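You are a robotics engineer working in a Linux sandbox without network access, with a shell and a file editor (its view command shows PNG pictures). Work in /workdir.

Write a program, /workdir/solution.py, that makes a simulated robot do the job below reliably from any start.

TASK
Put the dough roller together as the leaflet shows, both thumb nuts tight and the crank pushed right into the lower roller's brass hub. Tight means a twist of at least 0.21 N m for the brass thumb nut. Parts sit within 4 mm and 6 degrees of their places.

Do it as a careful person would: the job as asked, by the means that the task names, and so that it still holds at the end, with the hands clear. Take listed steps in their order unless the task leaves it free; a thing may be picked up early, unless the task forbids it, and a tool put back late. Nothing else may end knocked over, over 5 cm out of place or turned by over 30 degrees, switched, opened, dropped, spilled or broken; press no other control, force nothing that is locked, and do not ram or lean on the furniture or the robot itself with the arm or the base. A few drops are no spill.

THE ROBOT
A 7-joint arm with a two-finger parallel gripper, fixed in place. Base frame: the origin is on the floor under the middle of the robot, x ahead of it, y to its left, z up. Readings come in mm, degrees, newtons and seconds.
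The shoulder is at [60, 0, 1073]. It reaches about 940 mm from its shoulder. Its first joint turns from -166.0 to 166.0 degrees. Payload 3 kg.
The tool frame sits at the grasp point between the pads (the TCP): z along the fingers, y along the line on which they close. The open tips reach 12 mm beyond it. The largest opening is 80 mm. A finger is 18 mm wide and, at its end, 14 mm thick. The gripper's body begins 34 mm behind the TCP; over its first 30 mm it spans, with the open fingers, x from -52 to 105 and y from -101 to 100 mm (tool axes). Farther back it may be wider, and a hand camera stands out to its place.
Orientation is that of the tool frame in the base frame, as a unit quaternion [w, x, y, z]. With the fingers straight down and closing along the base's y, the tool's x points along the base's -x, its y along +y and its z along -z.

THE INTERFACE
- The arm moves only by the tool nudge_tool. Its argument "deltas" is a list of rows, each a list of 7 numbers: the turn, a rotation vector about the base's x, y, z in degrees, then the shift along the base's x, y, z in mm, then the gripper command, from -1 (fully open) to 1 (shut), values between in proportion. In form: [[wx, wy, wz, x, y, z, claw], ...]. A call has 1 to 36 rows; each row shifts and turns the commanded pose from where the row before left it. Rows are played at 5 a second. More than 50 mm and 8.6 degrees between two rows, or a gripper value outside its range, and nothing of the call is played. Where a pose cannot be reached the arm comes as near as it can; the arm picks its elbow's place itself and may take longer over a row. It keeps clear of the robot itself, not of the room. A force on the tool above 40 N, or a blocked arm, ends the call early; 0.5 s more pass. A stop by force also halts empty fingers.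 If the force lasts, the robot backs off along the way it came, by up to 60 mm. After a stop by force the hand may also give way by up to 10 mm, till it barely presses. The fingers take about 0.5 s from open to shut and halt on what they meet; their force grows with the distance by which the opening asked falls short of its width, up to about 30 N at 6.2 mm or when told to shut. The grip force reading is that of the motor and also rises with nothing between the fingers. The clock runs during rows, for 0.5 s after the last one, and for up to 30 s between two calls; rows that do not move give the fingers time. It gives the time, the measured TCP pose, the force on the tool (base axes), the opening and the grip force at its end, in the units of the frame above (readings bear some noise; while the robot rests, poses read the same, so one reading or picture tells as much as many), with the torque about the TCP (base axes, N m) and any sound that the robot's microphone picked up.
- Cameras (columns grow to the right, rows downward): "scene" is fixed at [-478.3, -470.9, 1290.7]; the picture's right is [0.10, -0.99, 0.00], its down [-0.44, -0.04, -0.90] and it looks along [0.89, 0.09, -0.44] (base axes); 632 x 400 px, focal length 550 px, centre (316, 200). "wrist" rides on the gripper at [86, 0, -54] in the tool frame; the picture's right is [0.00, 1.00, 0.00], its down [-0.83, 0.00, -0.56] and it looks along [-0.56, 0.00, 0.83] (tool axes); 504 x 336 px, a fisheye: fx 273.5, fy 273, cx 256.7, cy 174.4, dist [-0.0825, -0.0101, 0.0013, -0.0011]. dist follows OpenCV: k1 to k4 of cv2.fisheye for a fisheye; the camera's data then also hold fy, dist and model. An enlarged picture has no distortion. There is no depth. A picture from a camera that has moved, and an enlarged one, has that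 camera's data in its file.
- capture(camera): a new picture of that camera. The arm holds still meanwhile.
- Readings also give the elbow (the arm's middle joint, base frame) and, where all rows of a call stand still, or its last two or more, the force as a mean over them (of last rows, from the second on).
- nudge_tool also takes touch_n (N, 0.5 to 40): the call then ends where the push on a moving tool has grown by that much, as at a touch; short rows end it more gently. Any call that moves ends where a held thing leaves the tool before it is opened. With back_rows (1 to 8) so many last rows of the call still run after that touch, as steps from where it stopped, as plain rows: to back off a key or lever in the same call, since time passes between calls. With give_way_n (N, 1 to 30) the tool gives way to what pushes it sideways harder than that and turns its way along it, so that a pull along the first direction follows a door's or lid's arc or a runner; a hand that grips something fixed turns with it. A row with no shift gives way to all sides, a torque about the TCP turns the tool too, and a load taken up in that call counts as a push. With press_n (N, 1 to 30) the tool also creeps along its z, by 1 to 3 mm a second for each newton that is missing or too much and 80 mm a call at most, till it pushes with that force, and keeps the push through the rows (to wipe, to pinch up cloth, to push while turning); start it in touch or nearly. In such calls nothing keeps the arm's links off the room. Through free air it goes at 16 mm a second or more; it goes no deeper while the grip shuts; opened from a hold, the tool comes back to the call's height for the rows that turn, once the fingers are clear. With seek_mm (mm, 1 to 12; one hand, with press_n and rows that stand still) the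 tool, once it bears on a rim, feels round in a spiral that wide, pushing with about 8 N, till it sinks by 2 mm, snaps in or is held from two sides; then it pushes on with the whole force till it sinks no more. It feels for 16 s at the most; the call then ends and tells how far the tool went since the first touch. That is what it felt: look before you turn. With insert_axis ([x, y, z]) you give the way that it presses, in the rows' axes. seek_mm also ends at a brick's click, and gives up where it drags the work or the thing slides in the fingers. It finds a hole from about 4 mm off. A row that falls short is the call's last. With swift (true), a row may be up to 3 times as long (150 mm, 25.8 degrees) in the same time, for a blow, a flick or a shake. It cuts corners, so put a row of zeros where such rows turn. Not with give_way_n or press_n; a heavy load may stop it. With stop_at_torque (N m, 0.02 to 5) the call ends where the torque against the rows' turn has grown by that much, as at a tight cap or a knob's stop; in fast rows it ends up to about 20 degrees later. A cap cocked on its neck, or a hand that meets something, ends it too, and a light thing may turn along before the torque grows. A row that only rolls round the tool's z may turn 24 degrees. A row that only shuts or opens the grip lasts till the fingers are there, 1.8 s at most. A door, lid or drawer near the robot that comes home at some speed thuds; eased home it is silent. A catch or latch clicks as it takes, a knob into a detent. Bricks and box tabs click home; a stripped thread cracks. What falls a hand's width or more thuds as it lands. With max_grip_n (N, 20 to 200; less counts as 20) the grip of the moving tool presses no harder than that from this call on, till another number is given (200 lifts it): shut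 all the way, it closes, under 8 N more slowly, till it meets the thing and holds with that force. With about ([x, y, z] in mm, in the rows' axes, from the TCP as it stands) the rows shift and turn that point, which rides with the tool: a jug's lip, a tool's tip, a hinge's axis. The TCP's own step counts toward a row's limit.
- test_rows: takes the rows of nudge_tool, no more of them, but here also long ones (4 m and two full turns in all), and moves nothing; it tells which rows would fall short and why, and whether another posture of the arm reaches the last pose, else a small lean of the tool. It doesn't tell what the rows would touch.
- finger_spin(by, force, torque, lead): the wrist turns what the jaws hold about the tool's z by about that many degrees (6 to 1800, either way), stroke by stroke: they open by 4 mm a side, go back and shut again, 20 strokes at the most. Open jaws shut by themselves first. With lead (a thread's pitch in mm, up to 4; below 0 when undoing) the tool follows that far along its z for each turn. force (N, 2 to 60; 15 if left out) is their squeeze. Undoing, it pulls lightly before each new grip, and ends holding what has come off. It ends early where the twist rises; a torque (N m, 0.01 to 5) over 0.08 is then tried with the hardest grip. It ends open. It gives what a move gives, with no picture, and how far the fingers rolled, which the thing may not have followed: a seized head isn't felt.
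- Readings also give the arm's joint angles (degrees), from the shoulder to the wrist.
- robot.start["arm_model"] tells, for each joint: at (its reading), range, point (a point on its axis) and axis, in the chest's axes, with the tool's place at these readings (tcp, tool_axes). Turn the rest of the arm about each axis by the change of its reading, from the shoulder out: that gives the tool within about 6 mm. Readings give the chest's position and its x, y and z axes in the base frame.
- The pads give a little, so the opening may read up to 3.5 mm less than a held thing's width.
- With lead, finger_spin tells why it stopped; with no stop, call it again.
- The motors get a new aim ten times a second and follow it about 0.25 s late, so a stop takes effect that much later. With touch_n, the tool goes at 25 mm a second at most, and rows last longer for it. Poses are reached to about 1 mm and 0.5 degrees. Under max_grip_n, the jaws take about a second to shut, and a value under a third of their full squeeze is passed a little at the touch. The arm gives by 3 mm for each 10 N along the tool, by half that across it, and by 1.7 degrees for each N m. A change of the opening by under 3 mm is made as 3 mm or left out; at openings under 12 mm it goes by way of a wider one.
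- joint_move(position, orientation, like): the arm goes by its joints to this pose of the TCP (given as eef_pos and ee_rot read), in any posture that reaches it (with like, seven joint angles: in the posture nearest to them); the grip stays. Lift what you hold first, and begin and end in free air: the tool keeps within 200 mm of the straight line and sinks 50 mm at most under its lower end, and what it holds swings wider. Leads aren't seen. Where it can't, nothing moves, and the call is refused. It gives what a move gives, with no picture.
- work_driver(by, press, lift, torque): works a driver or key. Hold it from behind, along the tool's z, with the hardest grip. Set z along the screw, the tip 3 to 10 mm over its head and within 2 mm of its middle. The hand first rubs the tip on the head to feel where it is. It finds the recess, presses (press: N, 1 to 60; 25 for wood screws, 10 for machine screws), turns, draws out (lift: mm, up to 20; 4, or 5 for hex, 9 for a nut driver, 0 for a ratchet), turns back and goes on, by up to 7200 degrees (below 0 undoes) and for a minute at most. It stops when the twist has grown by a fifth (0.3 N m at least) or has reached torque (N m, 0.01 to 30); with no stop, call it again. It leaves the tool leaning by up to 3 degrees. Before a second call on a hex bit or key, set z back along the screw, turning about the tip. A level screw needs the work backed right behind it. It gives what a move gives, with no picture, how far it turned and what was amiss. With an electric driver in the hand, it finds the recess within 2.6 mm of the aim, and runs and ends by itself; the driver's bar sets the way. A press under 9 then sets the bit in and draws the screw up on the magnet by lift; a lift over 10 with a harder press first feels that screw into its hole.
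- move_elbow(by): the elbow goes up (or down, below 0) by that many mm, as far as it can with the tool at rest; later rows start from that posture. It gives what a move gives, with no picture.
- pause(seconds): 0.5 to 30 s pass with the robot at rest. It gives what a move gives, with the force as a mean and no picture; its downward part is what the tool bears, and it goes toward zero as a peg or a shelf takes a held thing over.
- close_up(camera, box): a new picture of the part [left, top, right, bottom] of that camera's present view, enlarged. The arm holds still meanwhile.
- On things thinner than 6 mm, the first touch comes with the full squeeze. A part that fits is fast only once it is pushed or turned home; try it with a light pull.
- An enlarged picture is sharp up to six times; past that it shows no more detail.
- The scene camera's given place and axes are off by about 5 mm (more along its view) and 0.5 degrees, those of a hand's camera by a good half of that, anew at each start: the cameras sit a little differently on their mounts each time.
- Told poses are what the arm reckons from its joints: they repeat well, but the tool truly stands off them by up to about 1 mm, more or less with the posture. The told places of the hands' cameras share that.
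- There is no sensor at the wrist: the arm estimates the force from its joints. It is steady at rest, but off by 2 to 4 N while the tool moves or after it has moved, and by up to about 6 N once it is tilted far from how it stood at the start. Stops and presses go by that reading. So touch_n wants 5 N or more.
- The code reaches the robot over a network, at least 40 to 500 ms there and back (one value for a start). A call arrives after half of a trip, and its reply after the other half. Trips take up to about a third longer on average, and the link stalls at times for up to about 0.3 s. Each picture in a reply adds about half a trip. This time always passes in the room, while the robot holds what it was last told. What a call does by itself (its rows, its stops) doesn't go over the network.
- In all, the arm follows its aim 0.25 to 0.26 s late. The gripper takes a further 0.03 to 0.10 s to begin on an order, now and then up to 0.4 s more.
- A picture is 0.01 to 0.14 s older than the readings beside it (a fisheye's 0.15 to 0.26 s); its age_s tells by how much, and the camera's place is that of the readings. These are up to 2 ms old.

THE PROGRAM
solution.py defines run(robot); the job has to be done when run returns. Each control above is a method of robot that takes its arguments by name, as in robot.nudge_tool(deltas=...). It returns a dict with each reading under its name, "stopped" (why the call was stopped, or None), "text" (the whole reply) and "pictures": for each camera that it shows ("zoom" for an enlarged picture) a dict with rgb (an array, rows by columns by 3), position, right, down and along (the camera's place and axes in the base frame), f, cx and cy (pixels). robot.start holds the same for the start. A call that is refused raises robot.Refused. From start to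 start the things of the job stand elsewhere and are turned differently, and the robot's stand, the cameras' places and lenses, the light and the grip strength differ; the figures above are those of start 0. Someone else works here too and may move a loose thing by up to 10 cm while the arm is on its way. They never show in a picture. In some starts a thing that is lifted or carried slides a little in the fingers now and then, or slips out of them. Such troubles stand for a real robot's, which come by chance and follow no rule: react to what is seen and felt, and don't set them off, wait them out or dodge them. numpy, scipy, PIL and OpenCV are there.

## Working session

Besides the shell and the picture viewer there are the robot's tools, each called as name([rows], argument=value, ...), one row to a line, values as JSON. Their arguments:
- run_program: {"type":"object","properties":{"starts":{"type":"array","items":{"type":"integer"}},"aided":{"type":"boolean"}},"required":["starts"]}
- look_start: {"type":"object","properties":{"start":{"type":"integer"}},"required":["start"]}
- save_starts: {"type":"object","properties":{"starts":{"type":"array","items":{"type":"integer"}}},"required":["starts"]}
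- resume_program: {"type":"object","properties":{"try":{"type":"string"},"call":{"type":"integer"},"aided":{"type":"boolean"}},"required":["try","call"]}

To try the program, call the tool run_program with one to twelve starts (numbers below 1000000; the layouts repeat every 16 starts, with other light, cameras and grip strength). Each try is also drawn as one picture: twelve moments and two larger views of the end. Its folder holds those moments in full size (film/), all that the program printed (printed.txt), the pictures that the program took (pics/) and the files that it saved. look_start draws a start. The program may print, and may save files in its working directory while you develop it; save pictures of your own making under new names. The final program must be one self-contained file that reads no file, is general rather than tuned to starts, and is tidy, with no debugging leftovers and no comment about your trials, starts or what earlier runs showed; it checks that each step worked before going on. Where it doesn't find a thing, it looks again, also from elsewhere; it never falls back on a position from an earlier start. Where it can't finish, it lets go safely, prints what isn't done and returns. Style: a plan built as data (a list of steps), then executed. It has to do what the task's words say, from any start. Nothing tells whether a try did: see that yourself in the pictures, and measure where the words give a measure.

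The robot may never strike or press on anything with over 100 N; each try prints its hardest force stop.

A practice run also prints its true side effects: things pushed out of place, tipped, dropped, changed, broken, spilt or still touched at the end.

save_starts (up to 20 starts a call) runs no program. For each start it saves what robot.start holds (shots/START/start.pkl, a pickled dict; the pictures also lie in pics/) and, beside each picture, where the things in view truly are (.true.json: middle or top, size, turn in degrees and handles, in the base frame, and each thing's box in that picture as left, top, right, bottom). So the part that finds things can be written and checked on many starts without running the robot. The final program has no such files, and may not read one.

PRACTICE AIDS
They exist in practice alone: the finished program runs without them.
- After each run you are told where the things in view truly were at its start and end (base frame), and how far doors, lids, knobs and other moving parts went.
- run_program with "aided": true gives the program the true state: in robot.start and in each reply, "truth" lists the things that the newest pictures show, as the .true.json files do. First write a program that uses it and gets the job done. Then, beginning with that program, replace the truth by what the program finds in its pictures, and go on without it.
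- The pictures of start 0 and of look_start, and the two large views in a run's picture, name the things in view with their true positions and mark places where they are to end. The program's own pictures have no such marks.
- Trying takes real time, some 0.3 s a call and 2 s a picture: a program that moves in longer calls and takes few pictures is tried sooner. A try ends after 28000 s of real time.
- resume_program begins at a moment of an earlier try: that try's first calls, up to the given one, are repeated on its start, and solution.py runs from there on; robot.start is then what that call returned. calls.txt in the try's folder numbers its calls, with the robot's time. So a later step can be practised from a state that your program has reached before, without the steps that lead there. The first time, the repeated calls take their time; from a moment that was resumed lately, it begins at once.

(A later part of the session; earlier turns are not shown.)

run_program(starts=[81,82,85,86,89,90,93,95], aided=true)

```text
start 81: the program ran to its end; ended at 1389 s after 563 calls; force stops 0; side effects: none; picture: runs/030_start81/film.png
truly, at the start (base frame, mm): dough roller frame middle [403.0, 382.0, 831.0], turned -31.0 degrees; steel flour pan middle [628.0, 249.0, 750.0], turned -11.0 degrees; cream bearing block middle [252.0, 303.0, 763.0], turned 172.0 degrees; cream bearing block middle [154.0, 306.0, 763.0], turned 19.0 degrees; cream bearing block middle [293.0, 260.0, 763.0], turned 80.0 degrees; cream bearing block middle [58.0, 414.0, 763.0], turned 143.0 degrees; black pressure pad middle [191.0, 405.0, 748.0], turned 71.0 degrees; black pressure pad middle [108.0, 462.0, 748.0], turned 67.0 degrees; drive roller middle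 [227.0, 581.0, 768.0], turned -57.0 degrees; plain roller middle [282.0, 633.0, 768.0], turned -57.0 degrees; green bridge plate middle [527.0, 152.0, 752.0], turned -45.0 degrees; crank with a red handle middle [364.0, 167.0, 748.0], turned -67.0 degrees; brass thumb nut middle [440.0, 14.0, 748.0], turned -27.0 degrees; brass thumb nut middle [507.0, -19.0, 748.0], turned 44.0 degrees
truly, at the end (base frame, mm): dough roller frame middle [403.0, 382.0, 831.0], turned -31.0 degrees; steel flour pan middle [404.0, 382.0, 773.0], turned -31.0 degrees; cream bearing block middle [329.0, 426.0, 814.0], turned 149.0 degrees; cream bearing block middle [329.0, 426.0, 861.0], turned -31.0 degrees; cream bearing block middle [476.0, 339.0, 861.0], turned -31.0 degrees; cream bearing block middle [476.0, 339.0, 814.0], turned -30.0 degrees; black pressure pad middle [476.0, 339.0, 893.0], turned -30.0 degrees; black pressure pad middle [329.0, 425.0, 893.0], turned -31.0 degrees; drive roller middle [412.0, 376.0, 830.0], turned -31.0 degrees; plain roller middle [404.0, 382.0, 877.0], turned -31.0 degrees; green bridge plate middle [403.0, 382.0, 913.0], turned -30.0 degrees; crank with a red handle middle [522.0, 308.0, 802.0], turned -31.0 degrees; brass thumb nut middle [317.0, 403.0, 923.0], turned -128.0 degrees; brass thumb nut middle [489.0, 361.0, 922.0], turned -32.0 degrees; leaflet middle [611.0, 585.0, 873.0], turned -52.0 degrees
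drive roller: the hand can't get at the drive roller
second upper bearing block: the bearing block slipped out of the fingers
bridge plate: the bridge plate slipped out of the fingers
first thumb nut: the fingers did not close on the thumb nut as they should
first thumb nut: the thumb nut slipped out of the fingers
crank into the brass hub: the crank does not sit in its place
The dough roller is put together.

start 82: the program ran to its end; ended at 904 s after 321 calls; force stops 0; side effects: none; picture: runs/030_start82/film.png
truly, at the start (base frame, mm): dough roller frame middle [414.0, 541.0, 831.0], turned -45.0 degrees; steel flour pan middle [732.0, 488.0, 750.0], turned -123.0 degrees; cream bearing block middle [257.0, 487.0, 763.0], turned -12.0 degrees; cream bearing block middle [127.0, 698.0, 763.0], turned 2.0 degrees; cream bearing block middle [389.0, 732.0, 763.0], turned -64.0 degrees; cream bearing block middle [477.0, 669.0, 763.0], turned 2.0 degrees; black pressure pad middle [110.0, 584.0, 748.0], turned 69.0 degrees; black pressure pad middle [223.0, 617.0, 748.0], turned 14.0 degrees; drive roller middle [194.0, 774.0, 768.0], turned -54.0 degrees; plain roller middle [247.0, 827.0, 768.0], turned -54.0 degrees; green bridge plate middle [552.0, 303.0, 752.0], turned -40.0 degrees; crank with a red handle middle [321.0, 397.0, 748.0], turned -120.0 degrees; brass thumb nut middle [570.0, 167.0, 748.0], turned -52.0 degrees; brass thumb nut middle [753.0, 256.0, 748.0], turned -33.0 degrees
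truly, at the end (base frame, mm): dough roller frame middle [414.0, 541.0, 831.0], turned -45.0 degrees; steel flour pan middle [780.0, 510.0, 750.0], turned -125.0 degrees; cream bearing block middle [257.0, 487.0, 763.0], turned -12.0 degrees; cream bearing block middle [127.0, 698.0, 763.0], turned 2.0 degrees; cream bearing block middle [389.0, 732.0, 763.0], turned -64.0 degrees; cream bearing block middle [477.0, 669.0, 763.0], turned 2.0 degrees; black pressure pad middle [110.0, 584.0, 748.0], turned 69.0 degrees; black pressure pad middle [223.0, 617.0, 748.0], turned 14.0 degrees; drive roller middle [194.0, 774.0, 768.0], turned -54.0 degrees; plain roller middle [247.0, 827.0, 768.0], turned -54.0 degrees; green bridge plate middle [552.0, 303.0, 752.0], turned -40.0 degrees; crank with a red handle middle [321.0, 397.0, 748.0], turned -120.0 degrees; brass thumb nut middle [570.0, 167.0, 748.0], turned -52.0 degrees; brass thumb nut middle [753.0, 256.0, 748.0], turned -33.0 degrees
flour pan onto the base: the flour pan is not where it was
flour pan onto the base: no place to look from
flour pan onto the base: no place to look from
flour pan onto the base: no place to look from
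flour pan onto the base: no place to look from
flour pan onto the base: no place to look from
flour pan onto the base: no place to look from
flour pan onto the base: no place to look from
Not done: flour pan onto the base; first lower bearing block; second lower bearing block; drive roller; turn its socket within the hand's reach; first upper bearing block; second upper bearing block; plain roller; first pressure pad; second pressure pad; bridge plate; first thumb nut; second thumb nut; measure the frame again; crank into the brass hub

start 85: the program ran to its end; ended at 1283 s after 596 calls; force stops 0; side effects: none; picture: runs/030_start85/film.png
truly, at the start (base frame, mm): dough roller frame middle [332.0, 382.0, 831.0], turned -44.0 degrees; steel flour pan middle [510.0, 226.0, 750.0], turned 132.0 degrees; cream bearing block middle [140.0, 439.0, 763.0], turned -143.0 degrees; cream bearing block middle [387.0, 596.0, 763.0], turned -142.0 degrees; cream bearing block middle [425.0, 548.0, 763.0], turned 174.0 degrees; cream bearing block middle [33.0, 441.0, 763.0], turned 98.0 degrees; black pressure pad middle [187.0, 552.0, 748.0], turned -50.0 degrees; black pressure pad middle [127.0, 595.0, 748.0], turned -131.0 degrees; drive roller middle [179.0, 665.0, 768.0], turned -53.0 degrees; plain roller middle [231.0, 720.0, 768.0], turned -53.0 degrees; green bridge plate middle [432.0, 119.0, 752.0], turned -53.0 degrees; crank with a red handle middle [277.0, 229.0, 748.0], turned -169.0 degrees; brass thumb nut middle [605.0, 95.0, 748.0], turned -14.0 degrees; brass thumb nut middle [639.0, 28.0, 748.0], turned -127.0 degrees
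truly, at the end (base frame, mm): dough roller frame middle [332.0, 382.0, 831.0], turned -44.0 degrees; steel flour pan middle [334.0, 382.0, 773.0], turned 136.0 degrees; cream bearing block middle [393.0, 323.0, 814.0], turned -44.0 degrees; cream bearing block middle [393.0, 323.0, 861.0], turned 136.0 degrees; cream bearing block middle [271.0, 442.0, 861.0], turned -44.0 degrees; cream bearing block middle [271.0, 442.0, 814.0], turned 136.0 degrees; black pressure pad middle [271.0, 441.0, 893.0], turned -45.0 degrees; black pressure pad middle [393.0, 323.0, 893.0], turned 136.0 degrees; drive roller middle [340.0, 374.0, 830.0], turned -44.0 degrees; plain roller middle [332.0, 383.0, 877.0], turned -44.0 degrees; green bridge plate middle [332.0, 383.0, 913.0], turned 136.0 degrees; crank with a red handle middle [433.0, 284.0, 802.0], turned -45.0 degrees; brass thumb nut middle [253.0, 423.0, 923.0], turned -2.0 degrees; brass thumb nut middle [411.0, 341.0, 922.0], turned 41.0 degrees
flour pan onto the base: the flour pan slipped out of the fingers
first lower bearing block: the bearing block slipped out of the fingers
first upper bearing block: the bearing block slipped out of the fingers
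first upper bearing block: the bearing block slipped out of the fingers
crank into the brass hub: the crank does not sit in its place
The dough roller is put together.

start 86: the program ran to its end; ended at 1456 s after 635 calls; force stops 0; side effects: none; picture: runs/030_start86/film.png
truly, at the start (base frame, mm): dough roller frame middle [459.0, 430.0, 831.0], turned 49.0 degrees; steel flour pan middle [827.0, 334.0, 750.0], turned -47.0 degrees; cream bearing block middle [237.0, 573.0, 763.0], turned -73.0 degrees; cream bearing block middle [191.0, 670.0, 763.0], turned -66.0 degrees; cream bearing block middle [96.0, 684.0, 763.0], turned -143.0 degrees; cream bearing block middle [535.0, 581.0, 763.0], turned 54.0 degrees; black pressure pad middle [230.0, 489.0, 748.0], turned 29.0 degrees; black pressure pad middle [380.0, 536.0, 748.0], turned -114.0 degrees; drive roller middle [368.0, 640.0, 768.0], turned -46.0 degrees; plain roller middle [413.0, 700.0, 768.0], turned -46.0 degrees; green bridge plate middle [720.0, 160.0, 752.0], turned 126.0 degrees; crank with a red handle middle [582.0, 295.0, 748.0], turned -161.0 degrees; brass thumb nut middle [477.0, 218.0, 748.0], turned -24.0 degrees; brass thumb nut middle [558.0, 195.0, 748.0], turned 115.0 degrees
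truly, at the end (base frame, mm): dough roller frame middle [459.0, 430.0, 831.0], turned 49.0 degrees; steel flour pan middle [459.0, 430.0, 773.0], turned -131.0 degrees; cream bearing block middle [515.0, 494.0, 861.0], turned 48.0 degrees; cream bearing block middle [515.0, 495.0, 814.0], turned 49.0 degrees; cream bearing block middle [403.0, 366.0, 814.0], turned -131.0 degrees; cream bearing block middle [403.0, 366.0, 861.0], turned -131.0 degrees; black pressure pad middle [515.0, 494.0, 893.0], turned 49.0 degrees; black pressure pad middle [403.0, 366.0, 893.0], turned -131.0 degrees; drive roller middle [466.0, 438.0, 830.0], turned 49.0 degrees; plain roller middle [460.0, 430.0, 877.0], turned -131.0 degrees; green bridge plate middle [458.0, 430.0, 913.0], turned -131.0 degrees; crank with a red handle middle [553.0, 535.0, 802.0], turned 47.0 degrees; brass thumb nut middle [496.0, 511.0, 922.0], turned 2.0 degrees; brass thumb nut middle [423.0, 349.0, 923.0], turned -129.0 degrees; leaflet middle [686.0, 689.0, 873.0], turned -43.0 degrees; wooden roller cradle middle [386.0, 675.0, 755.0], turned -46.0 degrees
first lower bearing block: the bearing block slipped out of the fingers
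drive roller: the hand can't get at the drive roller
second pressure pad: the pressure pad slipped out of the fingers
second pressure pad: the pressure pad slipped out of the fingers
first thumb nut: the thumb nut slipped out of the fingers
crank into the brass hub: the crank does not sit in its place
crank into the brass hub: the hand has no room to push the crank
The dough roller is put together.

start 89: the program ran to its end; ended at 1857 s after 794 calls; force stops 0; side effects: none; picture: runs/030_start89/film.png
truly, at the start (base frame, mm): dough roller frame middle [646.0, 84.0, 831.0], turned -105.0 degrees; steel flour pan middle [727.0, -145.0, 750.0], turned 79.0 degrees; cream bearing block middle [507.0, -43.0, 763.0], turned -114.0 degrees; cream bearing block middle [521.0, 390.0, 763.0], turned 28.0 degrees; cream bearing block middle [783.0, 146.0, 763.0], turned 16.0 degrees; cream bearing block middle [428.0, 189.0, 763.0], turned -158.0 degrees; black pressure pad middle [508.0, 491.0, 748.0], turned 95.0 degrees; black pressure pad middle [522.0, 259.0, 748.0], turned -35.0 degrees; drive roller middle [666.0, 388.0, 768.0], turned -107.0 degrees; plain roller middle [741.0, 378.0, 768.0], turned -107.0 degrees; green bridge plate middle [566.0, -196.0, 752.0], turned -84.0 degrees; crank with a red handle middle [471.0, 43.0, 748.0], turned -150.0 degrees; brass thumb nut middle [454.0, -107.0, 748.0], turned -100.0 degrees; brass thumb nut middle [532.0, -342.0, 748.0], turned 179.0 degrees
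truly, at the end (base frame, mm): dough roller frame middle [646.0, 84.0, 831.0], turned -106.0 degrees; steel flour pan middle [645.0, 83.0, 773.0], turned -106.0 degrees; cream bearing block middle [669.0, 166.0, 861.0], turned 74.0 degrees; cream bearing block middle [668.0, 166.0, 814.0], turned -106.0 degrees; cream bearing block middle [623.0, 2.0, 861.0], turned 74.0 degrees; cream bearing block middle [623.0, 2.0, 814.0], turned -106.0 degrees; black pressure pad middle [623.0, 3.0, 893.0], turned -105.0 degrees; black pressure pad middle [668.0, 166.0, 893.0], turned -105.0 degrees; drive roller middle [643.0, 72.0, 830.0], turned -106.0 degrees; plain roller middle [646.0, 84.0, 877.0], turned -106.0 degrees; green bridge plate middle [645.0, 84.0, 913.0], turned 74.0 degrees; crank with a red handle middle [471.0, 43.0, 748.0], turned -150.0 degrees; brass thumb nut middle [648.0, -5.0, 922.0], turned -172.0 degrees; brass thumb nut middle [566.0, -209.0, 754.0], turned 84.0 degrees
flour pan onto the base: the flour pan slipped out of the fingers
first lower bearing block: the bearing block slipped out of the fingers
first lower bearing block: the bearing block slipped out of the fingers
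second lower bearing block: the bearing block slipped out of the fingers
second lower bearing block: the bearing block slipped out of the fingers
second upper bearing block: the bearing block slipped out of the fingers
second upper bearing block: the bearing block is not where it was
first pressure pad: the pressure pad slipped out of the fingers
second thumb nut: the thumb nut slipped out of the fingers
second thumb nut: no clear way for the arm
second thumb nut: no clear way for the arm
second thumb nut: no clear way for the arm
second thumb nut: no clear way for the arm
second thumb nut: no clear way for the arm
second thumb nut: no clear way for the arm
second thumb nut: no clear way for the arm
no clear way for the arm
Not done: second thumb nut; measure the frame again; crank into the brass hub

start 90: the program ran to its end; ended at 1209 s after 486 calls; force stops 0; side effects: none; picture: runs/030_start90/film.png
truly, at the start (base frame, mm): dough roller frame middle [445.0, 428.0, 831.0], turned -137.0 degrees; steel flour pan middle [756.0, 410.0, 750.0], turned -24.0 degrees; cream bearing block middle [426.0, 583.0, 763.0], turned -126.0 degrees; cream bearing block middle [171.0, 601.0, 763.0], turned -46.0 degrees; cream bearing block middle [495.0, 654.0, 763.0], turned -42.0 degrees; cream bearing block middle [370.0, 544.0, 763.0], turned -31.0 degrees; black pressure pad middle [131.0, 637.0, 748.0], turned 97.0 degrees; black pressure pad middle [315.0, 481.0, 748.0], turned 84.0 degrees; drive roller middle [255.0, 687.0, 768.0], turned -61.0 degrees; plain roller middle [314.0, 734.0, 768.0], turned -61.0 degrees; green bridge plate middle [660.0, 232.0, 752.0], turned 132.0 degrees; crank with a red handle middle [533.0,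 186.0, 748.0], turned 17.0 degrees; brass thumb nut middle [676.0, 36.0, 748.0], turned 91.0 degrees; wooden roller cradle middle [280.0, 715.0, 755.0], turned -61.0 degrees
truly, at the end (base frame, mm): dough roller frame middle [445.0, 428.0, 831.0], turned -137.0 degrees; steel flour pan middle [444.0, 427.0, 773.0], turned 42.0 degrees; cream bearing block middle [467.0, 799.0, 766.0], turned -72.0 degrees; cream bearing block middle [383.0, 371.0, 814.0], turned -137.0 degrees; cream bearing block middle [383.0, 371.0, 861.0], turned -137.0 degrees; cream bearing block middle [507.0, 487.0, 814.0], turned -137.0 degrees; black pressure pad middle [131.0, 637.0, 748.0], turned 97.0 degrees; black pressure pad middle [315.0, 481.0, 748.0], turned 84.0 degrees; drive roller middle [435.0, 420.0, 830.0], turned -137.0 degrees; plain roller middle [314.0, 734.0, 768.0], turned -61.0 degrees; green bridge plate middle [660.0, 232.0, 752.0], turned 132.0 degrees; crank with a red handle middle [533.0, 186.0, 748.0], turned 17.0 degrees; brass thumb nut middle [624.0, 129.0, 748.0], turned -147.0 degrees; brass thumb nut middle [676.0, 36.0, 748.0], turned 91.0 degrees
flour pan onto the base: the flour pan slipped out of the fingers
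first upper bearing block: the bearing block slipped out of the fingers
second upper bearing block: the bearing block slipped out of the fingers
second upper bearing block: no place to look from
second upper bearing block: no place to look from
second upper bearing block: no place to look from
second upper bearing block: no place to look from
second upper bearing block: no place to look from
second upper bearing block: no place to look from
second upper bearing block: no place to look from
Not done: second upper bearing block; plain roller; first pressure pad; second pressure pad; bridge plate; first thumb nut; second thumb nut; measure the frame again; crank into the brass hub

start 93: the program ran to its end; ended at 2040 s after 873 calls; force stops 0; side effects: none; picture: runs/030_start93/film.png
truly, at the start (base frame, mm): dough roller frame middle [522.0, 522.0, 831.0], turned -141.0 degrees; steel flour pan middle [782.0, 418.0, 750.0], turned -104.0 degrees; cream bearing block middle [259.0, 568.0, 763.0], turned -138.0 degrees; cream bearing block middle [161.0, 571.0, 763.0], turned -3.0 degrees; cream bearing block middle [120.0, 624.0, 763.0], turned 53.0 degrees; cream bearing block middle [411.0, 636.0, 763.0], turned 118.0 degrees; black pressure pad middle [175.0, 667.0, 748.0], turned 7.0 degrees; black pressure pad middle [286.0, 507.0, 748.0], turned -60.0 degrees; drive roller middle [267.0, 741.0, 768.0], turned -22.0 degrees; plain roller middle [283.0, 814.0, 768.0], turned -22.0 degrees; green bridge plate middle [663.0, 267.0, 752.0], turned 130.0 degrees; crank with a red handle middle [449.0, 297.0, 748.0], turned -17.0 degrees; brass thumb nut middle [566.0, 230.0, 748.0], turned 1.0 degrees; brass thumb nut middle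 [527.0, 187.0, 748.0], turned 97.0 degrees
truly, at the end (base frame, mm): dough roller frame middle [522.0, 522.0, 831.0], turned -141.0 degrees; steel flour pan middle [521.0, 522.0, 773.0], turned -142.0 degrees; cream bearing block middle [455.0, 470.0, 861.0], turned -141.0 degrees; cream bearing block middle [589.0, 576.0, 814.0], turned 39.0 degrees; cream bearing block middle [589.0, 575.0, 861.0], turned 38.0 degrees; cream bearing block middle [455.0, 470.0, 814.0], turned 39.0 degrees; black pressure pad middle [456.0, 469.0, 893.0], turned 39.0 degrees; drive roller middle [513.0, 516.0, 830.0], turned -142.0 degrees; plain roller middle [522.0, 523.0, 877.0], turned 38.0 degrees; green bridge plate middle [522.0, 523.0, 913.0], turned 39.0 degrees; crank with a red handle middle [410.0, 437.0, 802.0], turned -143.0 degrees; brass thumb nut middle [572.0, 596.0, 923.0], turned -4.0 degrees; brass thumb nut middle [472.0, 449.0, 922.0], turned -152.0 degrees
flour pan onto the base: the flour pan is not where it was
flour pan onto the base: the flour pan slipped out of the fingers
flour pan onto the base: the flour pan slipped out of the fingers
first lower bearing block: the bearing block slipped out of the fingers
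first upper bearing block: the bearing block slipped out of the fingers
second upper bearing block: the bearing block slipped out of the fingers
plain roller: the hand can't get at the plain roller
plain roller: the hand can't get at the plain roller
plain roller: the plain roller slipped out of the fingers
plain roller: the hand can't get at the plain roller
second pressure pad: the pressure pad slipped out of the fingers
second thumb nut: the thumb nut slipped out of the fingers
The dough roller is put together.

start 95: the program ran to its end; ended at 1174 s after 572 calls; force stops 0; side effects: none; picture: runs/030_start95/film.png
truly, at the start (base frame, mm): dough roller frame middle [502.0, 110.0, 831.0], turned -161.0 degrees; steel flour pan middle [628.0, -85.0, 750.0], turned 166.0 degrees; cream bearing block middle [348.0, 283.0, 763.0], turned 82.0 degrees; cream bearing block middle [463.0, 435.0, 763.0], turned 92.0 degrees; cream bearing block middle [669.0, 164.0, 763.0], turned 60.0 degrees; cream bearing block middle [473.0, 266.0, 763.0], turned -167.0 degrees; black pressure pad middle [692.0, 252.0, 748.0], turned -132.0 degrees; black pressure pad middle [722.0, 382.0, 748.0], turned 136.0 degrees; drive roller middle [549.0, 381.0, 768.0], turned -93.0 degrees; plain roller middle [624.0, 390.0, 768.0], turned -93.0 degrees; green bridge plate middle [480.0, -165.0, 752.0], turned -90.0 degrees; crank with a red handle middle [370.0, -95.0, 748.0], turned 58.0 degrees; brass thumb nut middle [385.0, -187.0, 748.0], turned -92.0 degrees; brass thumb nut middle [357.0, -240.0, 748.0], turned 29.0 degrees; wooden roller cradle middle [586.0, 392.0, 755.0], turned -93.0 degrees
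truly, at the end (base frame, mm): dough roller frame middle [502.0, 109.0, 831.0], turned -161.0 degrees; steel flour pan middle [502.0, 110.0, 773.0], turned 19.0 degrees; cream bearing block middle [422.0, 81.0, 814.0], turned 19.0 degrees; cream bearing block middle [422.0, 81.0, 861.0], turned -161.0 degrees; cream bearing block middle [583.0, 137.0, 861.0], turned -161.0 degrees; cream bearing block middle [582.0, 138.0, 814.0], turned 19.0 degrees; black pressure pad middle [422.0, 81.0, 893.0], turned -161.0 degrees; drive roller middle [492.0, 106.0, 830.0], turned -161.0 degrees; plain roller middle [501.0, 110.0, 877.0], turned -161.0 degrees; green bridge plate middle [502.0, 109.0, 913.0], turned 19.0 degrees; crank with a red handle middle [368.0, 64.0, 802.0], turned -162.0 degrees; brass thumb nut middle [573.0, 162.0, 923.0], turned -95.0 degrees; brass thumb nut middle [430.0, 57.0, 922.0], turned 83.0 degrees
second upper bearing block: the bearing block slipped out of the fingers
first pressure pad: the pressure pad slipped out of the fingers
second pressure pad: the pressure pad slipped out of the fingers
second pressure pad: the pressure pad slipped out of the fingers
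The dough roller is put together.
```

```bash
cd /workdir && for s in 81 86; do echo == $s; grep -A14 "STEP.*drive roller" runs/030_start$s/log.txt | head -24 | cut -c1-200; done; for s in 81 85 86 93 95; do echo == $s; grep -A40 "STEP.*crank into" runs/030_start$s/log.txt | grep -v "fit socket" | cut -c1-170 | head -22; done
```

```text
== 81
 359 STEP #115 drive roller t 279.5 J [ 18   8  42 135  -8  40 107]
 381   inspect #115 drive roller [227.6 578.4 768.2]
 389     joint_move #117 [ 61.  -9.  -0. 126.  -0.  63.  60.] -> [60.6, -8.8, 0.3, 125.8, -0.2, 63.1, 60.5] None
 417     inspect drive roller o11 sup 0.69 n 1017 d [ -1.1   2.1 -11.8 -10.5  15.8   0.1] at [226.5 580.5 768.3] -56 up [ 0. -0.  1.]
 417   inspected True [219.5 591.  768.3 -17.4   9.3 -55.9]
 427   TROUBLE #123 put_in the hand can't get at the drive roller
 427   look_again
 492     measure_frame frame o12 sup 0.82 n 2000 d [ 0.3  0.2  0.5 -0.  -0.  -0.1]
 492     fit frame sup 0.82 n 2000 d [-0.  0.  0.  0.  0.  0.]
 493     fit frame sup 0.82 n 2000 d [-0.  0. -0.  0.  0. -0.]
 497   detect bridge plate (array([525.1, 151.7, 751.9]), 'up', array([-0.,  0.,  1.]), 2.5)
 502     refine cradle o0 sup 0.59 n 2000 d [-0.7  3.3 -0.1 -0.   0.  -1.9] at [249.9 610.2 755.9] -56 up [-0. -0.  1.]
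 502   detect cradle (array([249.9, 610.2, 755.9]), 'up', array([-0., -0.,  1.]), 4.0)
 507   detect drive roller (array([227.1, 579.3, 768. ]), 'up', array([-0.,  0.,  1.]), 2.5)
 512     refine plain roller o0 sup 0.55 n 1603 d [ 1.1 -0.6 -0.1  0.   0.  -1.4] at [280.8 631.4 768. ] -56 up [-0. -0.  1.]
== 86
 497 STEP #146 drive roller t 380.9 J [ 58   1 -11 142   0  37   8]
 538   inspect #146 drive roller [367.8 640.5 767.6]
 575     inspect drive roller o18 sup 0.64 n 1077 d [  0.1  -0.7 -11.6 -19.9  21.4   0.5] at [368.  639.8 768. ] -46 up [-0. -0.  1.]
 575   inspected True [359.2 648.9 768.1 -27.5  12.2 -44.9]
 586   TROUBLE #152 put_in the hand can't get at the drive roller
 586   look_again
 648     measure_frame frame o19 sup 0.85 n 2000 d [-0.3 -0.5  0.4 -0.  -0.  -0. ]
 648     fit frame sup 0.84 n 2000 d [-0.  0.  0.  0.  0.  0.]
 648     fit frame sup 0.84 n 2000 d [-0.  0.  0.  0.  0.  0.]
 651   detect bridge plate (array([719.3, 160.2, 751.4]), 'up', array([-0.,  0.,  1.]), 2.5)
 657     refine cradle o0 sup 0.49 n 2000 d [-1.2  3.7 -0.   0.  -0.   0.3] at [384.5 675.1 755.8] 134 up [ 0. -0.  1.]
 659     refine cradle o0 sup 0.40 n 1697 d [3.1 3.5 0.  0.  0.  0.1] at [502.1 552.2 755.9] 134 up [ 0. -0.  1.]
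 660     refine cradle o0 sup 0.29 n 1864 d [ 0.7 -1.8  0.   0.  -0.  -1.1] at [339.2 631.9 755.9] 133 up [-0. -0.  1.]
 660   detect cradle (array([384.5, 675.1, 755.8]), 'up', array([ 0., -0.,  1.]), np.float64(6.0))
 665   detect drive roller (array([367.9, 640.7, 767.6]), 'up', array([-0., -0.,  1.]), 2.5)
== 81
1460 STEP #521 crank into the brass hub t 1277.5 J [  38  -14   12  146  -15   24 -147]
1471   socket [125.3   0.2  89.8 -12.6  -0.1   0.1]
1471   take crank [362.3 165.7 748.6] cost 0.0 open 31.0 lean 0
1479     sight crank o51 sup 0.83 n 500 d [ 0.5  2.5 -0.1  0.   0.   0.1] at [362.8 168.3 748.5] -67 up [-0. -0.  1.]
1487   took True gap 14.7
1498     check_grasp crank o52 sup 0.90 n 275 d [-0.4 -0.3 -0.6  0.2  0.1 -0. ]
1498     fit frame sup 0.87 n 362 d [-1.4  0.7  0.4 -0.   0.   0.1]
1510     stop #543 ommanded pose now lies on the row's line, as far along as the tool got [559.2, 351.9, 824.5] F [1.1, -0.6, 0.8] gap 14.7
1510   inserted [-2.4 -0.4 -0.5 -0.  -0.2  0.1] F [1.1, -0.6, 0.8]
1520     check_seat crank o53 sup 0.68 n 487 d [ -2.3  -0.4  -0.9 -82.5   0.7  -0.2]
1528     check_seat crank o54 sup 0.64 n 972 d [ -2.2  -0.4  -1.2 -82.6   0.9  -0.1]
1536     check_seat crank o55 sup 0.67 n 1436 d [ -2.1   0.2  -1.1 -82.6   1.6  -0.4]
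1536   TROUBLE #551 put_in the crank does not sit in its place
1560     check_seat crank o56 sup 0.69 n 490 d [ 0.9 -1.1  0.5  2.1 -0.   0.5]
1567     check_seat crank o57 sup 0.67 n 975 d [-0.  -0.6 -0.6  0.8 -0.3  0.2]
1575     check_seat crank o58 sup 0.68 n 1438 d [-0.  -0.4 -0.1  0.6 -0.1  0.1]
1578 END
== 85
1366 STEP #557 crank into the brass hub t 1189.1 J [  72  -22  -18  152  -32   28 -134]
1374   socket [126.1   0.8  89.6 -13.7  -0.1   0. ]
1375   take crank [277.  227.7 747.5] cost 1.0 open 31.0 lean 8
1379     joint_move #565 [  37.   -9.   -0.  126.   -0.   63. -119.] -> [37.1, -8.8, -0.5, 126.0, -0.1, 62.8, -119.4] None
1385     sight crank o55 sup 0.71 n 500 d [ 0.6  1.   0.  -0.  -0.  -0.2] at [277.6 228.7 747.5] -169 up [-0.  0.  1.]
1393   took True gap 14.8
1404     check_grasp crank o56 sup 0.91 n 245 d [-0.5  0.1  0.2 -0.4 -0.2 -0. ]
1404     fit frame sup 0.64 n 298 d [ 0.1 -0.7  0.1 -0.  -0.  -0.1]
1412     stop #578 ommanded pose now lies on the row's line, as far along as the tool got [478.7, 316.8, 822.9] F [0.2, -2.8, -0.4] gap 14.8
1412   inserted [-3.5 -0.3 -0.4 -0.1  0.1  0.2] F [0.2, -2.8, -0.4]
1422     check_seat crank o57 sup 0.68 n 490 d [ -1.8  -1.4   0.1 -74.6   0.6  -0. ]
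1428     check_seat crank o58 sup 0.61 n 984 d [ -1.7  -0.6  -1.  -76.    1.    0.3]
1434     check_seat crank o59 sup 0.66 n 1371 d [ -1.6  -0.4  -0.9 -75.8   1.6   0.2]
1434   TROUBLE #586 put_in the crank does not sit in its place
1439     joint_move #589 [  33.   -9.   -0.  126.   -0.   63. -103.] -> [32.2, -8.9, 0.6, 126.1, -0.2, 62.6, -102.8] None
1447     stop #591 ommanded pose now lies on the row's line, as far along as the tool got [440.0, 276.8, 837.3] F [3.6, -1.4, 0.6] gap 0.0
1456     check_seat crank o60 sup 0.79 n 491 d [-0.3 -1.1 -0.3  0.3 -0.1  0.5]
1458 END
== 86
1494 STEP #569 crank into the brass hub t 1287.5 J [  28    9   20  116  -11   44 -153]
1502   socket [126.    0.5  89.3 -16.4  -0.1   0.2]
1503   take crank [580.8 295.1 748. ] cost 1.0 open 31.0 lean 8
1508     sight crank o61 sup 0.92 n 500 d [ 2.  -0.6 -0.   0.   0.   0.8] at [582.7 294.5 748. ] -161 up [ 0. -0.  1.]
1515   took True gap 14.7
1529     check_grasp crank o62 sup 0.84 n 458 d [-0.   0.  -0.8 -0.5 -0.  -0.3]
1529     fit frame sup 0.00 n 0 d [ 0.  0.  0. -0.  0. -0.]
1542     stop #591 ommanded pose now lies on the row's line, as far along as the tool got [517.1, 580.3, 821.2] F [1.0, 1.8, -2.9] gap 14.7
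1542   inserted [-2.1  0.3  0.7  0.  -0.   0.3] F [1.0, 1.8, -2.9]
1552     check_seat crank o63 sup 0.64 n 494 d [ -1.5  -0.3   0.9 -75.8   0.7   0.3]
1561     check_seat crank o64 sup 0.72 n 980 d [ -1.8  -0.7  -0.9 -76.3   1.1   1. ]
1568     check_seat crank o65 sup 0.73 n 1367 d [ -1.8  -0.5  -0.7 -76.2   1.5   0.8]
1568   TROUBLE #599 put_in the crank does not sit in its place
1568   TROUBLE #599 put_crank the hand has no room to push the crank
1568   look_again
1630     measure_frame frame o66 sup 0.84 n 1531 d [-0.  -0.8  0.   0.   0.  -0.3]
1631     fit frame sup 0.84 n 1531 d [-0.  0.  0.  0.  0. -0.]
1631     fit frame sup 0.85 n 1528 d [-0.  0.  0.  0.  0. -0.]
1635   detect cradle (array([385.4, 676.4, 755.8]), 'up', array([-0., -0.,  1.]), 4.0)
1636   detect crank None
1636   TRUTH brass thumb nut [496.0, 511.0, 922.0] [30.0, 29.0, 17.0] 2.0
1636   TRUTH brass thumb nut [423.0, 349.0, 923.0] [30.0, 29.0, 17.0] -129.0
== 93
2303 STEP #840 crank into the brass hub t 1974.3 J [  39   16   10  110   -5   29 -177]
2315   socket [124.8  -0.5  90.  -11.5   0.1   0.1]
2315   take crank [448.5 297.4 747.5] cost 0.0 open 31.0 lean 0
2321     sight crank o83 sup 0.83 n 500 d [ 0.2  0.1 -0.1  0.  -0.  -0.1] at [448.7 297.5 747.3] -17 up [-0.  0.  1.]
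2329   took True gap 14.7
2335     check_grasp crank o84 sup 0.84 n 278 d [ 0.1  0.1 -0.5 -0.   0.7  0.1]
2335     fit frame sup 0.87 n 358 d [-0.1 -0.1  0.4 -0.   0.  -0. ]
2344     stop #864 ommanded pose now lies on the row's line, as far along as the tool got [437.8, 386.4, 824.6] F [-1.2, 0.0, -2.0] gap 15.0
2344   inserted [-1.1 -0.1 -1.   0.1 -0.3  0.4] F [-1.2, 0.0, -2.0]
2351     check_seat crank o85 sup 0.55 n 490 d [ -1.   -0.3   1.  -82.    0.1   0. ]
2356     check_seat crank o86 sup 0.61 n 980 d [ -0.9  -0.9  -0.9 -81.5   1.3   0.1]
2361     check_seat crank o87 sup 0.58 n 1446 d [ -0.9  -1.1  -1.  -81.5   1.1   0.3]
2363 END
== 95
1237 STEP #537 crank into the brass hub t 1095.5 J [  31  -13  -18  141  -13   40 -151]
1248   socket [124.5   1.4  89.6 -11.5   0.1  -0. ]
1249   take crank [368.3 -96.2 748.2] cost 1.5 open 31.0 lean 12
1253     joint_move #545 [  1.  -9.   0. 126.   0.  63. -78.] -> [1.9, -8.8, -0.9, 125.7, -0.1, 63.3, -78.1] None
1260     sight crank o49 sup 0.92 n 500 d [ 0.8  0.2 -0.2 -0.  -0.  -0.3] at [369.1 -96.  748. ] 58 up [-0. -0.  1.]
1260   took False gap 30.8
1261   take crank [369.1 -96.  748. ] cost 1.0 open 31.0 lean 8
1264     sight crank o50 sup 0.88 n 500 d [ 0.2 -0.4  0.1 -0.  -0.   0.2] at [369.3 -96.4 748.1] 58 up [-0. -0.  1.]
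1273   took True gap 14.9
1285     check_grasp crank o51 sup 0.86 n 254 d [-0.4 -0.2 -0.3 -0.  -3.   0.2]
1285     fit frame sup 0.88 n 333 d [-0.4  0.9  0.3 -0.   0.  -0.1]
1293     stop #565 ommanded pose now lies on the row's line, as far along as the tool got [377.9, 7.9, 825.2] F [-1.1, -0.4, -0.4] gap 14.9
1293   inserted [-1.9 -0.1 -0.2 -0.1  0.2  0. ] F [-1.1, -0.4, -0.4]
1302     check_seat crank o52 sup 0.72 n 454 d [ -0.1  -1.    0.9 -79.6   1.4   0.7]
1308     check_seat crank o53 sup 0.82 n 906 d [ -0.2  -0.9   0.2 -79.4   1.8   0.5]
1310 END
```

```bash
cd /workdir && for s in 81 86 93; do echo == $s; grep -E "detect (cradle|drive|plain)" runs/030_start$s/log.txt | cut -c1-150 | head -30; done; echo; grep -A75 "STEP.*plain roller" runs/030_start93/log.txt | grep -vE "refine|fit frame|detect|measure_frame" | cut -c1-200 | head -60
```

```text
== 81
  84   detect cradle (array([248.6, 611.1, 755.8]), 'up', array([-0., -0.,  1.]), np.float64(6.0))
  87   detect drive roller (array([227.6, 578.4, 768.2]), 'up', array([-0., -0.,  1.]), 2.5)
 101   detect plain roller (array([281.7, 629.9, 767.9]), 'up', array([-0.,  0.,  1.]), 2.5)
 502   detect cradle (array([249.9, 610.2, 755.9]), 'up', array([-0., -0.,  1.]), 4.0)
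 507   detect drive roller (array([227.1, 579.3, 768. ]), 'up', array([-0.,  0.,  1.]), 2.5)
 512   detect plain roller (array([280.8, 631.4, 768. ]), 'up', array([-0., -0.,  1.]), 2.5)
 777   detect cradle (array([250.1, 609.8, 755.9]), 'up', array([0., 0., 1.]), 4.0)
 783   detect plain roller (array([280.1, 631.7, 768.1]), 'up', array([ 0., -0.,  1.]), np.float64(6.0))
1122   detect cradle (array([251.3, 610.9, 755.8]), 'up', array([-0., -0.,  1.]), 4.0)
1239   detect cradle (array([251.2, 610.9, 755.7]), 'up', array([0., 0., 1.]), 4.0)
1332   detect cradle (array([250.2, 612.7, 755.8]), 'up', array([-0.,  0.,  1.]), 4.0)
== 86
 100   detect cradle (array([384.9, 675.5, 755.7]), 'up', array([ 0., -0.,  1.]), 4.0)
 110   detect drive roller (array([367.3, 640.6, 767.6]), 'up', array([-0., -0.,  1.]), 2.5)
 131   detect plain roller (array([412. , 701.1, 767.9]), 'up', array([0., 0., 1.]), 2.5)
 360   detect cradle (array([385. , 675.5, 755.8]), 'up', array([ 0., -0.,  1.]), np.float64(6.0))
 364   detect drive roller (array([367.8, 640.5, 767.6]), 'up', array([-0., -0.,  1.]), 2.5)
 368   detect plain roller (array([412.4, 701. , 767.9]), 'up', array([0., 0., 1.]), 2.5)
 660   detect cradle (array([384.5, 675.1, 755.8]), 'up', array([ 0., -0.,  1.]), np.float64(6.0))
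 665   detect drive roller (array([367.9, 640.7, 767.6]), 'up', array([-0., -0.,  1.]), 2.5)
 668   detect plain roller (array([412.3, 701. , 767.9]), 'up', array([0., 0., 1.]), 2.5)
1142   detect cradle (array([385.5, 676.4, 755.8]), 'up', array([-0.,  0.,  1.]), 4.0)
1228   detect cradle (array([385.1, 676.5, 755.9]), 'up', array([-0., -0.,  1.]), 4.0)
1378   detect cradle (array([385.4, 676.5, 755.8]), 'up', array([-0., -0.,  1.]), 4.0)
1635   detect cradle (array([385.4, 676.4, 755.8]), 'up', array([-0., -0.,  1.]), 4.0)
== 93
  98   detect cradle (array([269.1, 779. , 757. ]), 'up', array([0., 0., 1.]), 4.0)
 108   detect drive roller (array([268.5, 741.1, 769.3]), 'up', array([-0.,  0.,  1.]), 2.5)
 129   detect plain roller (array([283.4, 814.6, 768.9]), 'up', array([0., 0., 1.]), 2.5)
 289   detect cradle (array([273.1, 790.2, 756.9]), 'up', array([ 0., -0.,  1.]), 4.0)
 294   detect drive roller (array([267.7, 742.9, 769.1]), 'up', array([-0.,  0.,  1.]), 2.5)
 303   detect plain roller (array([282.1, 815.1, 768.9]), 'up', array([0., 0., 1.]), 2.5)
 459   detect cradle (array([268.2, 780.1, 755.7]), 'up', array([ 0., -0.,  1.]), 4.0)
 463   detect drive roller (array([267.6, 743.2, 767.9]), 'up', array([-0., -0.,  1.]), 2.5)
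 472   detect plain roller (array([282.6, 815.7, 768. ]), 'up', array([0., 0., 1.]), 2.5)
 643   detect cradle (array([268.6, 779.2, 755.5]), 'up', array([0., 0., 1.]), 4.0)
 646   detect drive roller (array([267.9, 741.5, 767.4]), 'up', array([-0.,  0.,  1.]), 2.5)
 656   detect plain roller (array([283. , 814.4, 767.6]), 'up', array([ 0., -0.,  1.]), 2.5)
 843   detect cradle (array([268. , 778.8, 755.4]), 'up', array([0., 0., 1.]), 4.0)
 845   detect drive roller (array([267. , 742. , 767.5]), 'up', array([-0., -0.,  1.]), 2.5)
 847   detect plain roller (array([281.5, 815.8, 767.4]), 'up', array([-0., -0.,  1.]), 2.5)
1129   detect cradle (array([268.1, 778.7, 755.4]), 'up', array([0., 0., 1.]), 4.0)
1131   detect plain roller (array([282.1, 816.7, 767.5]), 'up', array([ 0., -0.,  1.]), 2.5)
1272   detect cradle (array([268.2, 779.1, 755.5]), 'up', array([0., 0., 1.]), 4.0)
1274   detect plain roller (array([282.8, 819. , 767.5]), 'up', array([ 0., -0.,  1.]), np.float64(6.0))
1555   detect cradle (array([268.3, 778.8, 755.4]), 'up', array([0., 0., 1.]), 4.0)
1557   detect plain roller (array([283.5, 821.1, 767.6]), 'up', array([0., 0., 1.]), 2.5)
1659   detect cradle (array([268.5, 780.2, 755.2]), 'up', array([0., 0., 1.]), 4.0)
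1661   detect plain roller (array([282.8, 815.5, 767.5]), 'up', array([0., 0., 1.]), 2.5)
1747   detect cradle (array([268.9, 780.7, 755.6]), 'up', array([0., 0., 1.]), 4.0)
1749   detect plain roller (array([282.8, 815.3, 767.6]), 'up', array([ 0., -0.,  1.]), 2.5)
1842   detect cradle (array([268.9, 780.5, 755.4]), 'up', array([0., 0., 1.]), 4.0)
1844   detect plain roller (array([281.7, 816.4, 767.5]), 'up', array([ 0., -0.,  1.]), 2.5)
2003   detect cradle (array([269.1, 781.2, 755.5]), 'up', array([ 0., -0.,  1.]), 4.0)
2234   detect cradle (array([269.5, 782.4, 755.4]), 'up', array([ 0., -0.,  1.]), 4.0)

1466 STEP #452 plain roller t 1115.9 J [ 38  55  18  55 -15  72 -76]
1466   inspect #452 plain roller [282.8 819.  767.5]
1488     inspect plain roller o49 sup 0.69 n 757 d [  0.4  -4.3 -11.1 -15.5   6.5   0.2] at [283.2 814.7 768.4] 159 up [0. 0. 1.]
1488   inspected True [283.2 814.7 768.4   5.1  23.1 157.6]
1490   TROUBLE #458 put_in the hand can't get at the plain roller
1490   look_again
1564   TRUTH cream bearing block [455.0, 470.0, 861.0] [25.0, 32.0, 47.0] -141.0
1564   TRUTH cream bearing block [589.0, 576.0, 814.0] [25.0, 32.0, 47.0] 39.0
1564   TRUTH cream bearing block [589.0, 575.0, 861.0] [25.0, 32.0, 47.0] 38.0
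1564   TRUTH cream bearing block [455.0, 470.0, 814.0] [25.0, 32.0, 47.0] 39.0
1564   surveyed #486
1567   inspect #486 plain roller [283.5 821.1 767.6]
1595     inspect plain roller o51 sup 0.62 n 803 d [ -0.6  -6.2 -11.5 -23.4   8.3  -2.3] at [282.9 814.8 768. ] -22 up [ 0. -0.  1.]
1595   inspected True [282.9 814.8 768.  -24.6   4.2 -21.6]
1597   TROUBLE #492 put_in the hand can't get at the plain roller
1597   look_again
1666   TRUTH cream bearing block [455.0, 470.0, 861.0] [25.0, 32.0, 47.0] -141.0
1666   TRUTH cream bearing block [589.0, 576.0, 814.0] [25.0, 32.0, 47.0] 39.0
1666   TRUTH cream bearing block [589.0, 575.0, 861.0] [25.0, 32.0, 47.0] 38.0
1666   TRUTH cream bearing block [455.0, 470.0, 814.0] [25.0, 32.0, 47.0] 39.0
1666   surveyed #520
1667   take plain roller [282.8 815.5 767.5] cost 2.5 open 60.4 lean 21
1682     sight plain roller o53 sup 0.64 n 240 d [-0.2 -0.5  0.2 -0.  -0.  -1.1] at [282.6 815.  767.7] 159 up [-0.  0.  1.]
1686   FORCED DROP plain roller row 0 at [282.6 815.  801.1] in frame [   3.7 -377.6   61. ]
1689   TROUBLE #530 take the plain roller slipped out of the fingers
1689   look_again
1699     joint_move #537 [ 51.  -9.  -0. 126.  -0.  63.  -0.] -> [49.3, -8.9, 1.2, 125.8, 0.3, 63.4, -0.6] None
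1753   TRUTH plain roller [283.0, 815.0, 768.0] [202.0, 45.0, 45.0] -22.0
1753   surveyed #560
1754   take plain roller [282.8 815.3 767.6] cost 2.5 open 60.4 lean 21
1768     sight plain roller o55 sup 0.59 n 240 d [-0.1  1.1  0.  -0.  -0.  -0.2] at [282.7 816.4 767.7] 159 up [ 0. -0.  1.]
1768   took False gap 60.0
1768   inspect #564 plain roller [282.8 815.3 767.6]
1784     inspect plain roller o56 sup 0.65 n 759 d [  0.2   0.2 -11.4 -22.    9.1   0. ] at [282.9 815.5 768.3] 159 up [0. 0. 1.]
1784   inspected True [282.9 815.5 768.3   7.   32.7 156.1]
1786   TROUBLE #570 put_in the hand can't get at the plain roller
1786   look_again
```

```bash
cd /workdir && echo == 82; grep -vE "refine|fit frame|measure_frame" runs/030_start82/log.txt | cut -c1-200 | sed -n '18,50p' | grep -vE "detect (bear|press|thumb|crank|plain|drive|cradle|bridge)"; echo == 89; grep -A60 "STEP.*second thumb" runs/030_start89/log.txt | grep -vE "refine|fit frame|measure_frame" | cut -c1-200 | head -30; echo == 90;  grep -A40 "STEP.*second upper" runs/030_start90/log.txt | grep -vE "fit frame|measure_frame" | cut -c1-200 | head -34
```

```text
== 82
 223 STEP #40 choose the crank's side t 85.5 J [  56    8    1  120  -18   29 -145]
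 238   side yaw -45.12504834543739
 238 STEP #42 flour pan onto the base t 122.9 J [ 64  10  -4 133   1  36  14]
 241   take flour pan [731.2 488.7 751.1] cost 2.0 open 18.5 lean 0
 247     sight flour pan o2 sup 0.16 n 361 d [ 8.1 -9.2 -0.1  0.   0.   0.1] at [739.3 479.4 751. ] -123 up [-0. -0.  1.]
 247   TROUBLE #45 take the flour pan is not where it was
 247   look_again
 319   detect flour pan (array([779.6, 512. , 750. ]), 'up', array([-0.,  0.,  1.]), 2.5)
 361   surveyed #76
 372   inspect #76 flour pan [779.6 512.  750. ]
 395   TROUBLE #81 inspect no place to look from
 395   look_again
 411     joint_move #92 [111.  -9.   0. 126.   0.  63.  -0.] -> [108.1, -9.0, 2.7, 125.9, 0.5, 63.1, -0.4] None
 431     joint_move #103 [  36.   -9.   -0.  126.   -0.   63. -150.] -> [35.7, -8.8, 0.2, 125.7, -0.3, 63.3, -149.8] None
== 89
1899 STEP #731 second thumb nut t 1681.3 J [  9  13  -9 114   2  53 -46]
1900   take thumb nut [ 532.6 -341.4  748.5] cost 0.0 open 44.8 lean 0
1906     sight thumb nut o83 sup 1.00 n 130 d [ -0.1  -0.   -0.1   0.   -0.  -41.4] at [ 532.5 -341.4  748.4] 86 up [ 0. -0.  1.]
1915     stop #743 e held thing left the tool; the commanded pose is now the measured one [533.2, -340.8, 820.8] F [0.9, -0.3, 0.1] gap 0.0
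1915   TROUBLE #743 take the thumb nut slipped out of the fingers
1915   look_again
1919     joint_move #746 [-36.  -9.   0. 126.   0.  63.  60.] -> [-33.9, -9.0, -1.8, 126.0, -0.3, 62.7, 60.3] None
1938     joint_move #756 [ 50.  -9.   0. 126.   0.  63.  -0.] -> [48.0, -8.9, 2.1, 125.9, 0.4, 63.0, -0.6] None
1971     joint_move #770 [ 14.  -9.  -0. 126.  -0.  63.  60.] -> [14.3, -8.8, 0.2, 125.8, 0.0, 63.2, 59.9] None
1990   detect cradle (array([704.9, 389.4, 755.5]), 'up', array([0., 0., 1.]), 4.0)
1992   detect crank (array([470.7,  41.8, 748.2]), 'up', array([-0.,  0.,  1.]), 2.5)
1994   detect thumb nut (array([ 578.4, -355.6,  748.4]), 'up', array([ 0.,  0., -1.]), 2.5)
1994   TRUTH cream bearing block [669.0, 166.0, 861.0] [25.0, 32.0, 47.0] 74.0
1994   TRUTH cream bearing block [668.0, 166.0, 814.0] [25.0, 32.0, 47.0] -106.0
1994   TRUTH cream bearing block [623.0, 2.0, 861.0] [25.0, 32.0, 47.0] 74.0
1994   TRUTH cream bearing block [623.0, 2.0, 814.0] [25.0, 32.0, 47.0] -106.0
1994   surveyed #776
1995   take thumb nut [ 578.4 -355.6  748.4] cost 8 open 44.8 lean 55
2010     sight thumb nut o85 sup 0.98 n 176 d [ -0.6  -0.3  -0.1  -0.    0.  -48.5] at [ 577.8 -355.9  748.3] 118 up [-0.  0. -1.]
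2020   took True gap 27.8
2020   put_down
2032   TROUBLE #790 put_down no clear way for the arm
2032   put_down
2038   TROUBLE #790 put_down no clear way for the arm
2038   put_down
2046   TROUBLE #790 put_down no clear way for the arm
2046   put_down
2051   TROUBLE #790 put_down no clear way for the arm
2051   put_down
2056   TROUBLE #790 put_down no clear way for the arm
== 90
 725 STEP #248 second upper bearing block t 561.5 J [ 56   6   2 132 -30  52 -53]
 725   take bearing block [401.2 550.  753.9] cost 14.0 open 62.4 lean 0
 734     sight bearing block o22 sup 0.87 n 500 d [-0.1  0.5  0.2  0.   0.   0.2] at [401.1 550.6 754.1] -85 up [-1.  0.  0.]
 734     sight bearing block o23 sup 0.27 n 500 d [ -8.  -19.4   0.   -0.    0.   58.2] at [393.2 530.6 764.8] 58 up [-0.  0.  1.]
 735     sight bearing block o24 sup 0.88 n 500 d [  -0.2    0.6    0.2   -0.     0.  -125. ] at [401.1 550.6 754.2] 164 up [-1. -0.  0.]
 736     sight bearing block o25 sup 0.45 n 500 d [ -0.7   0.5   0.   -0.    0.  -37.9] at [400.5 550.6 757.5] -38 up [0. 1. 0.]
 736     sight bearing block o26 sup 0.34 n 477 d [ -4.8  12.9  -0.   -0.    0.  -36.7] at [396.4 562.9 764.7] 143 up [-0. -0. -1.]
 746   took True gap 46.0
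 746   put_down
 746   FORCED DROP bearing block row 13 at [468.8 535.2 978.5] in frame [-90.7 -61.8 237.1]
 751     stop #261  heard: thud [561.3, 496.2, 979.1] F [1.2, -2.1, 1.0] gap 0.0
 752   TROUBLE #262 put_down the bearing block slipped out of the fingers
 752   look_again
 804   detect bridge plate (array([659.2, 231.3, 752.6]), 'up', array([-0., -0.,  1.]), 2.5)
 805     refine cradle o0 sup 0.56 n 1866 d [-3.1 -3.8 -0.1  0.   0.  -5.7] at [278.9 714.8 756.9] 118 up [0. 0. 1.]
 805   detect cradle (array([278.9, 714.8, 756.9]), 'up', array([0., 0., 1.]), 4.0)
 806     refine plain roller o0 sup 0.52 n 1449 d [ 6.3 -3.7  0.   0.   0.   3. ] at [311.1 733.4 769.3] -61 up [-0.  0.  1.]
 806   detect plain roller (array([311.1, 733.4, 769.3]), 'up', array([-0.,  0.,  1.]), 2.5)
 807   detect crank (array([530.6, 186.6, 749.2]), 'up', array([0., 0., 1.]), 2.5)
 807     refine bearing block o0 sup 0.23 n 1000 d [-11.6   2.8  -0.1   0.   -0.  -79.6] at [948.6 611.7 784.7] -35 up [0. 0. 1.]
 808     refine bearing block o0 sup 0.20 n 1000 d [-10.6 -13.   -0.   -0.   -0.   66.3] at [961.6 575.9 784.7] 111 up [ 0. -0.  1.]
 809     refine bearing block o0 sup 0.42 n 1500 d [ 13.8   2.5   0.   -0.   -0.  -79.1] at [474.  799.4 764.7] -79 up [ 0. -0.  1.]
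 810   detect bearing block (array([973.2, 616.6, 754. ]), 'up', array([-1.,  0.,  0.]), np.float64(6.0))
 812   detect pressure pad (array([315.5, 479.6, 749.2]), 'up', array([-0., -0.,  1.]), 2.5)
 814   detect pressure pad (array([130.8, 636.6, 749.2]), 'up', array([-0.,  0.,  1.]), 2.5)
 814   detect thumb nut (array([623. , 128.4, 749.8]), 'up', array([-0., -0.,  1.]), 2.5)
 814   detect thumb nut (array([674.7,  36.1, 749.8]), 'up', array([-0.,  0.,  1.]), 2.5)
 814   TRUTH cream bearing block [467.0, 799.0, 766.0] [25.0, 32.0, 47.0] -72.0
 814   TRUTH cream bearing block [383.0, 371.0, 814.0] [25.0, 32.0, 47.0] -137.0
 814   TRUTH cream bearing block [383.0, 371.0, 861.0] [25.0, 32.0, 47.0] -137.0
 814   TRUTH cream bearing block [507.0, 487.0, 814.0] [25.0, 32.0, 47.0] -137.0
 814   surveyed #289
 814   inspect #289 bearing block [973.2 616.6 754. ]
 815   TROUBLE #289 inspect no place to look from
```

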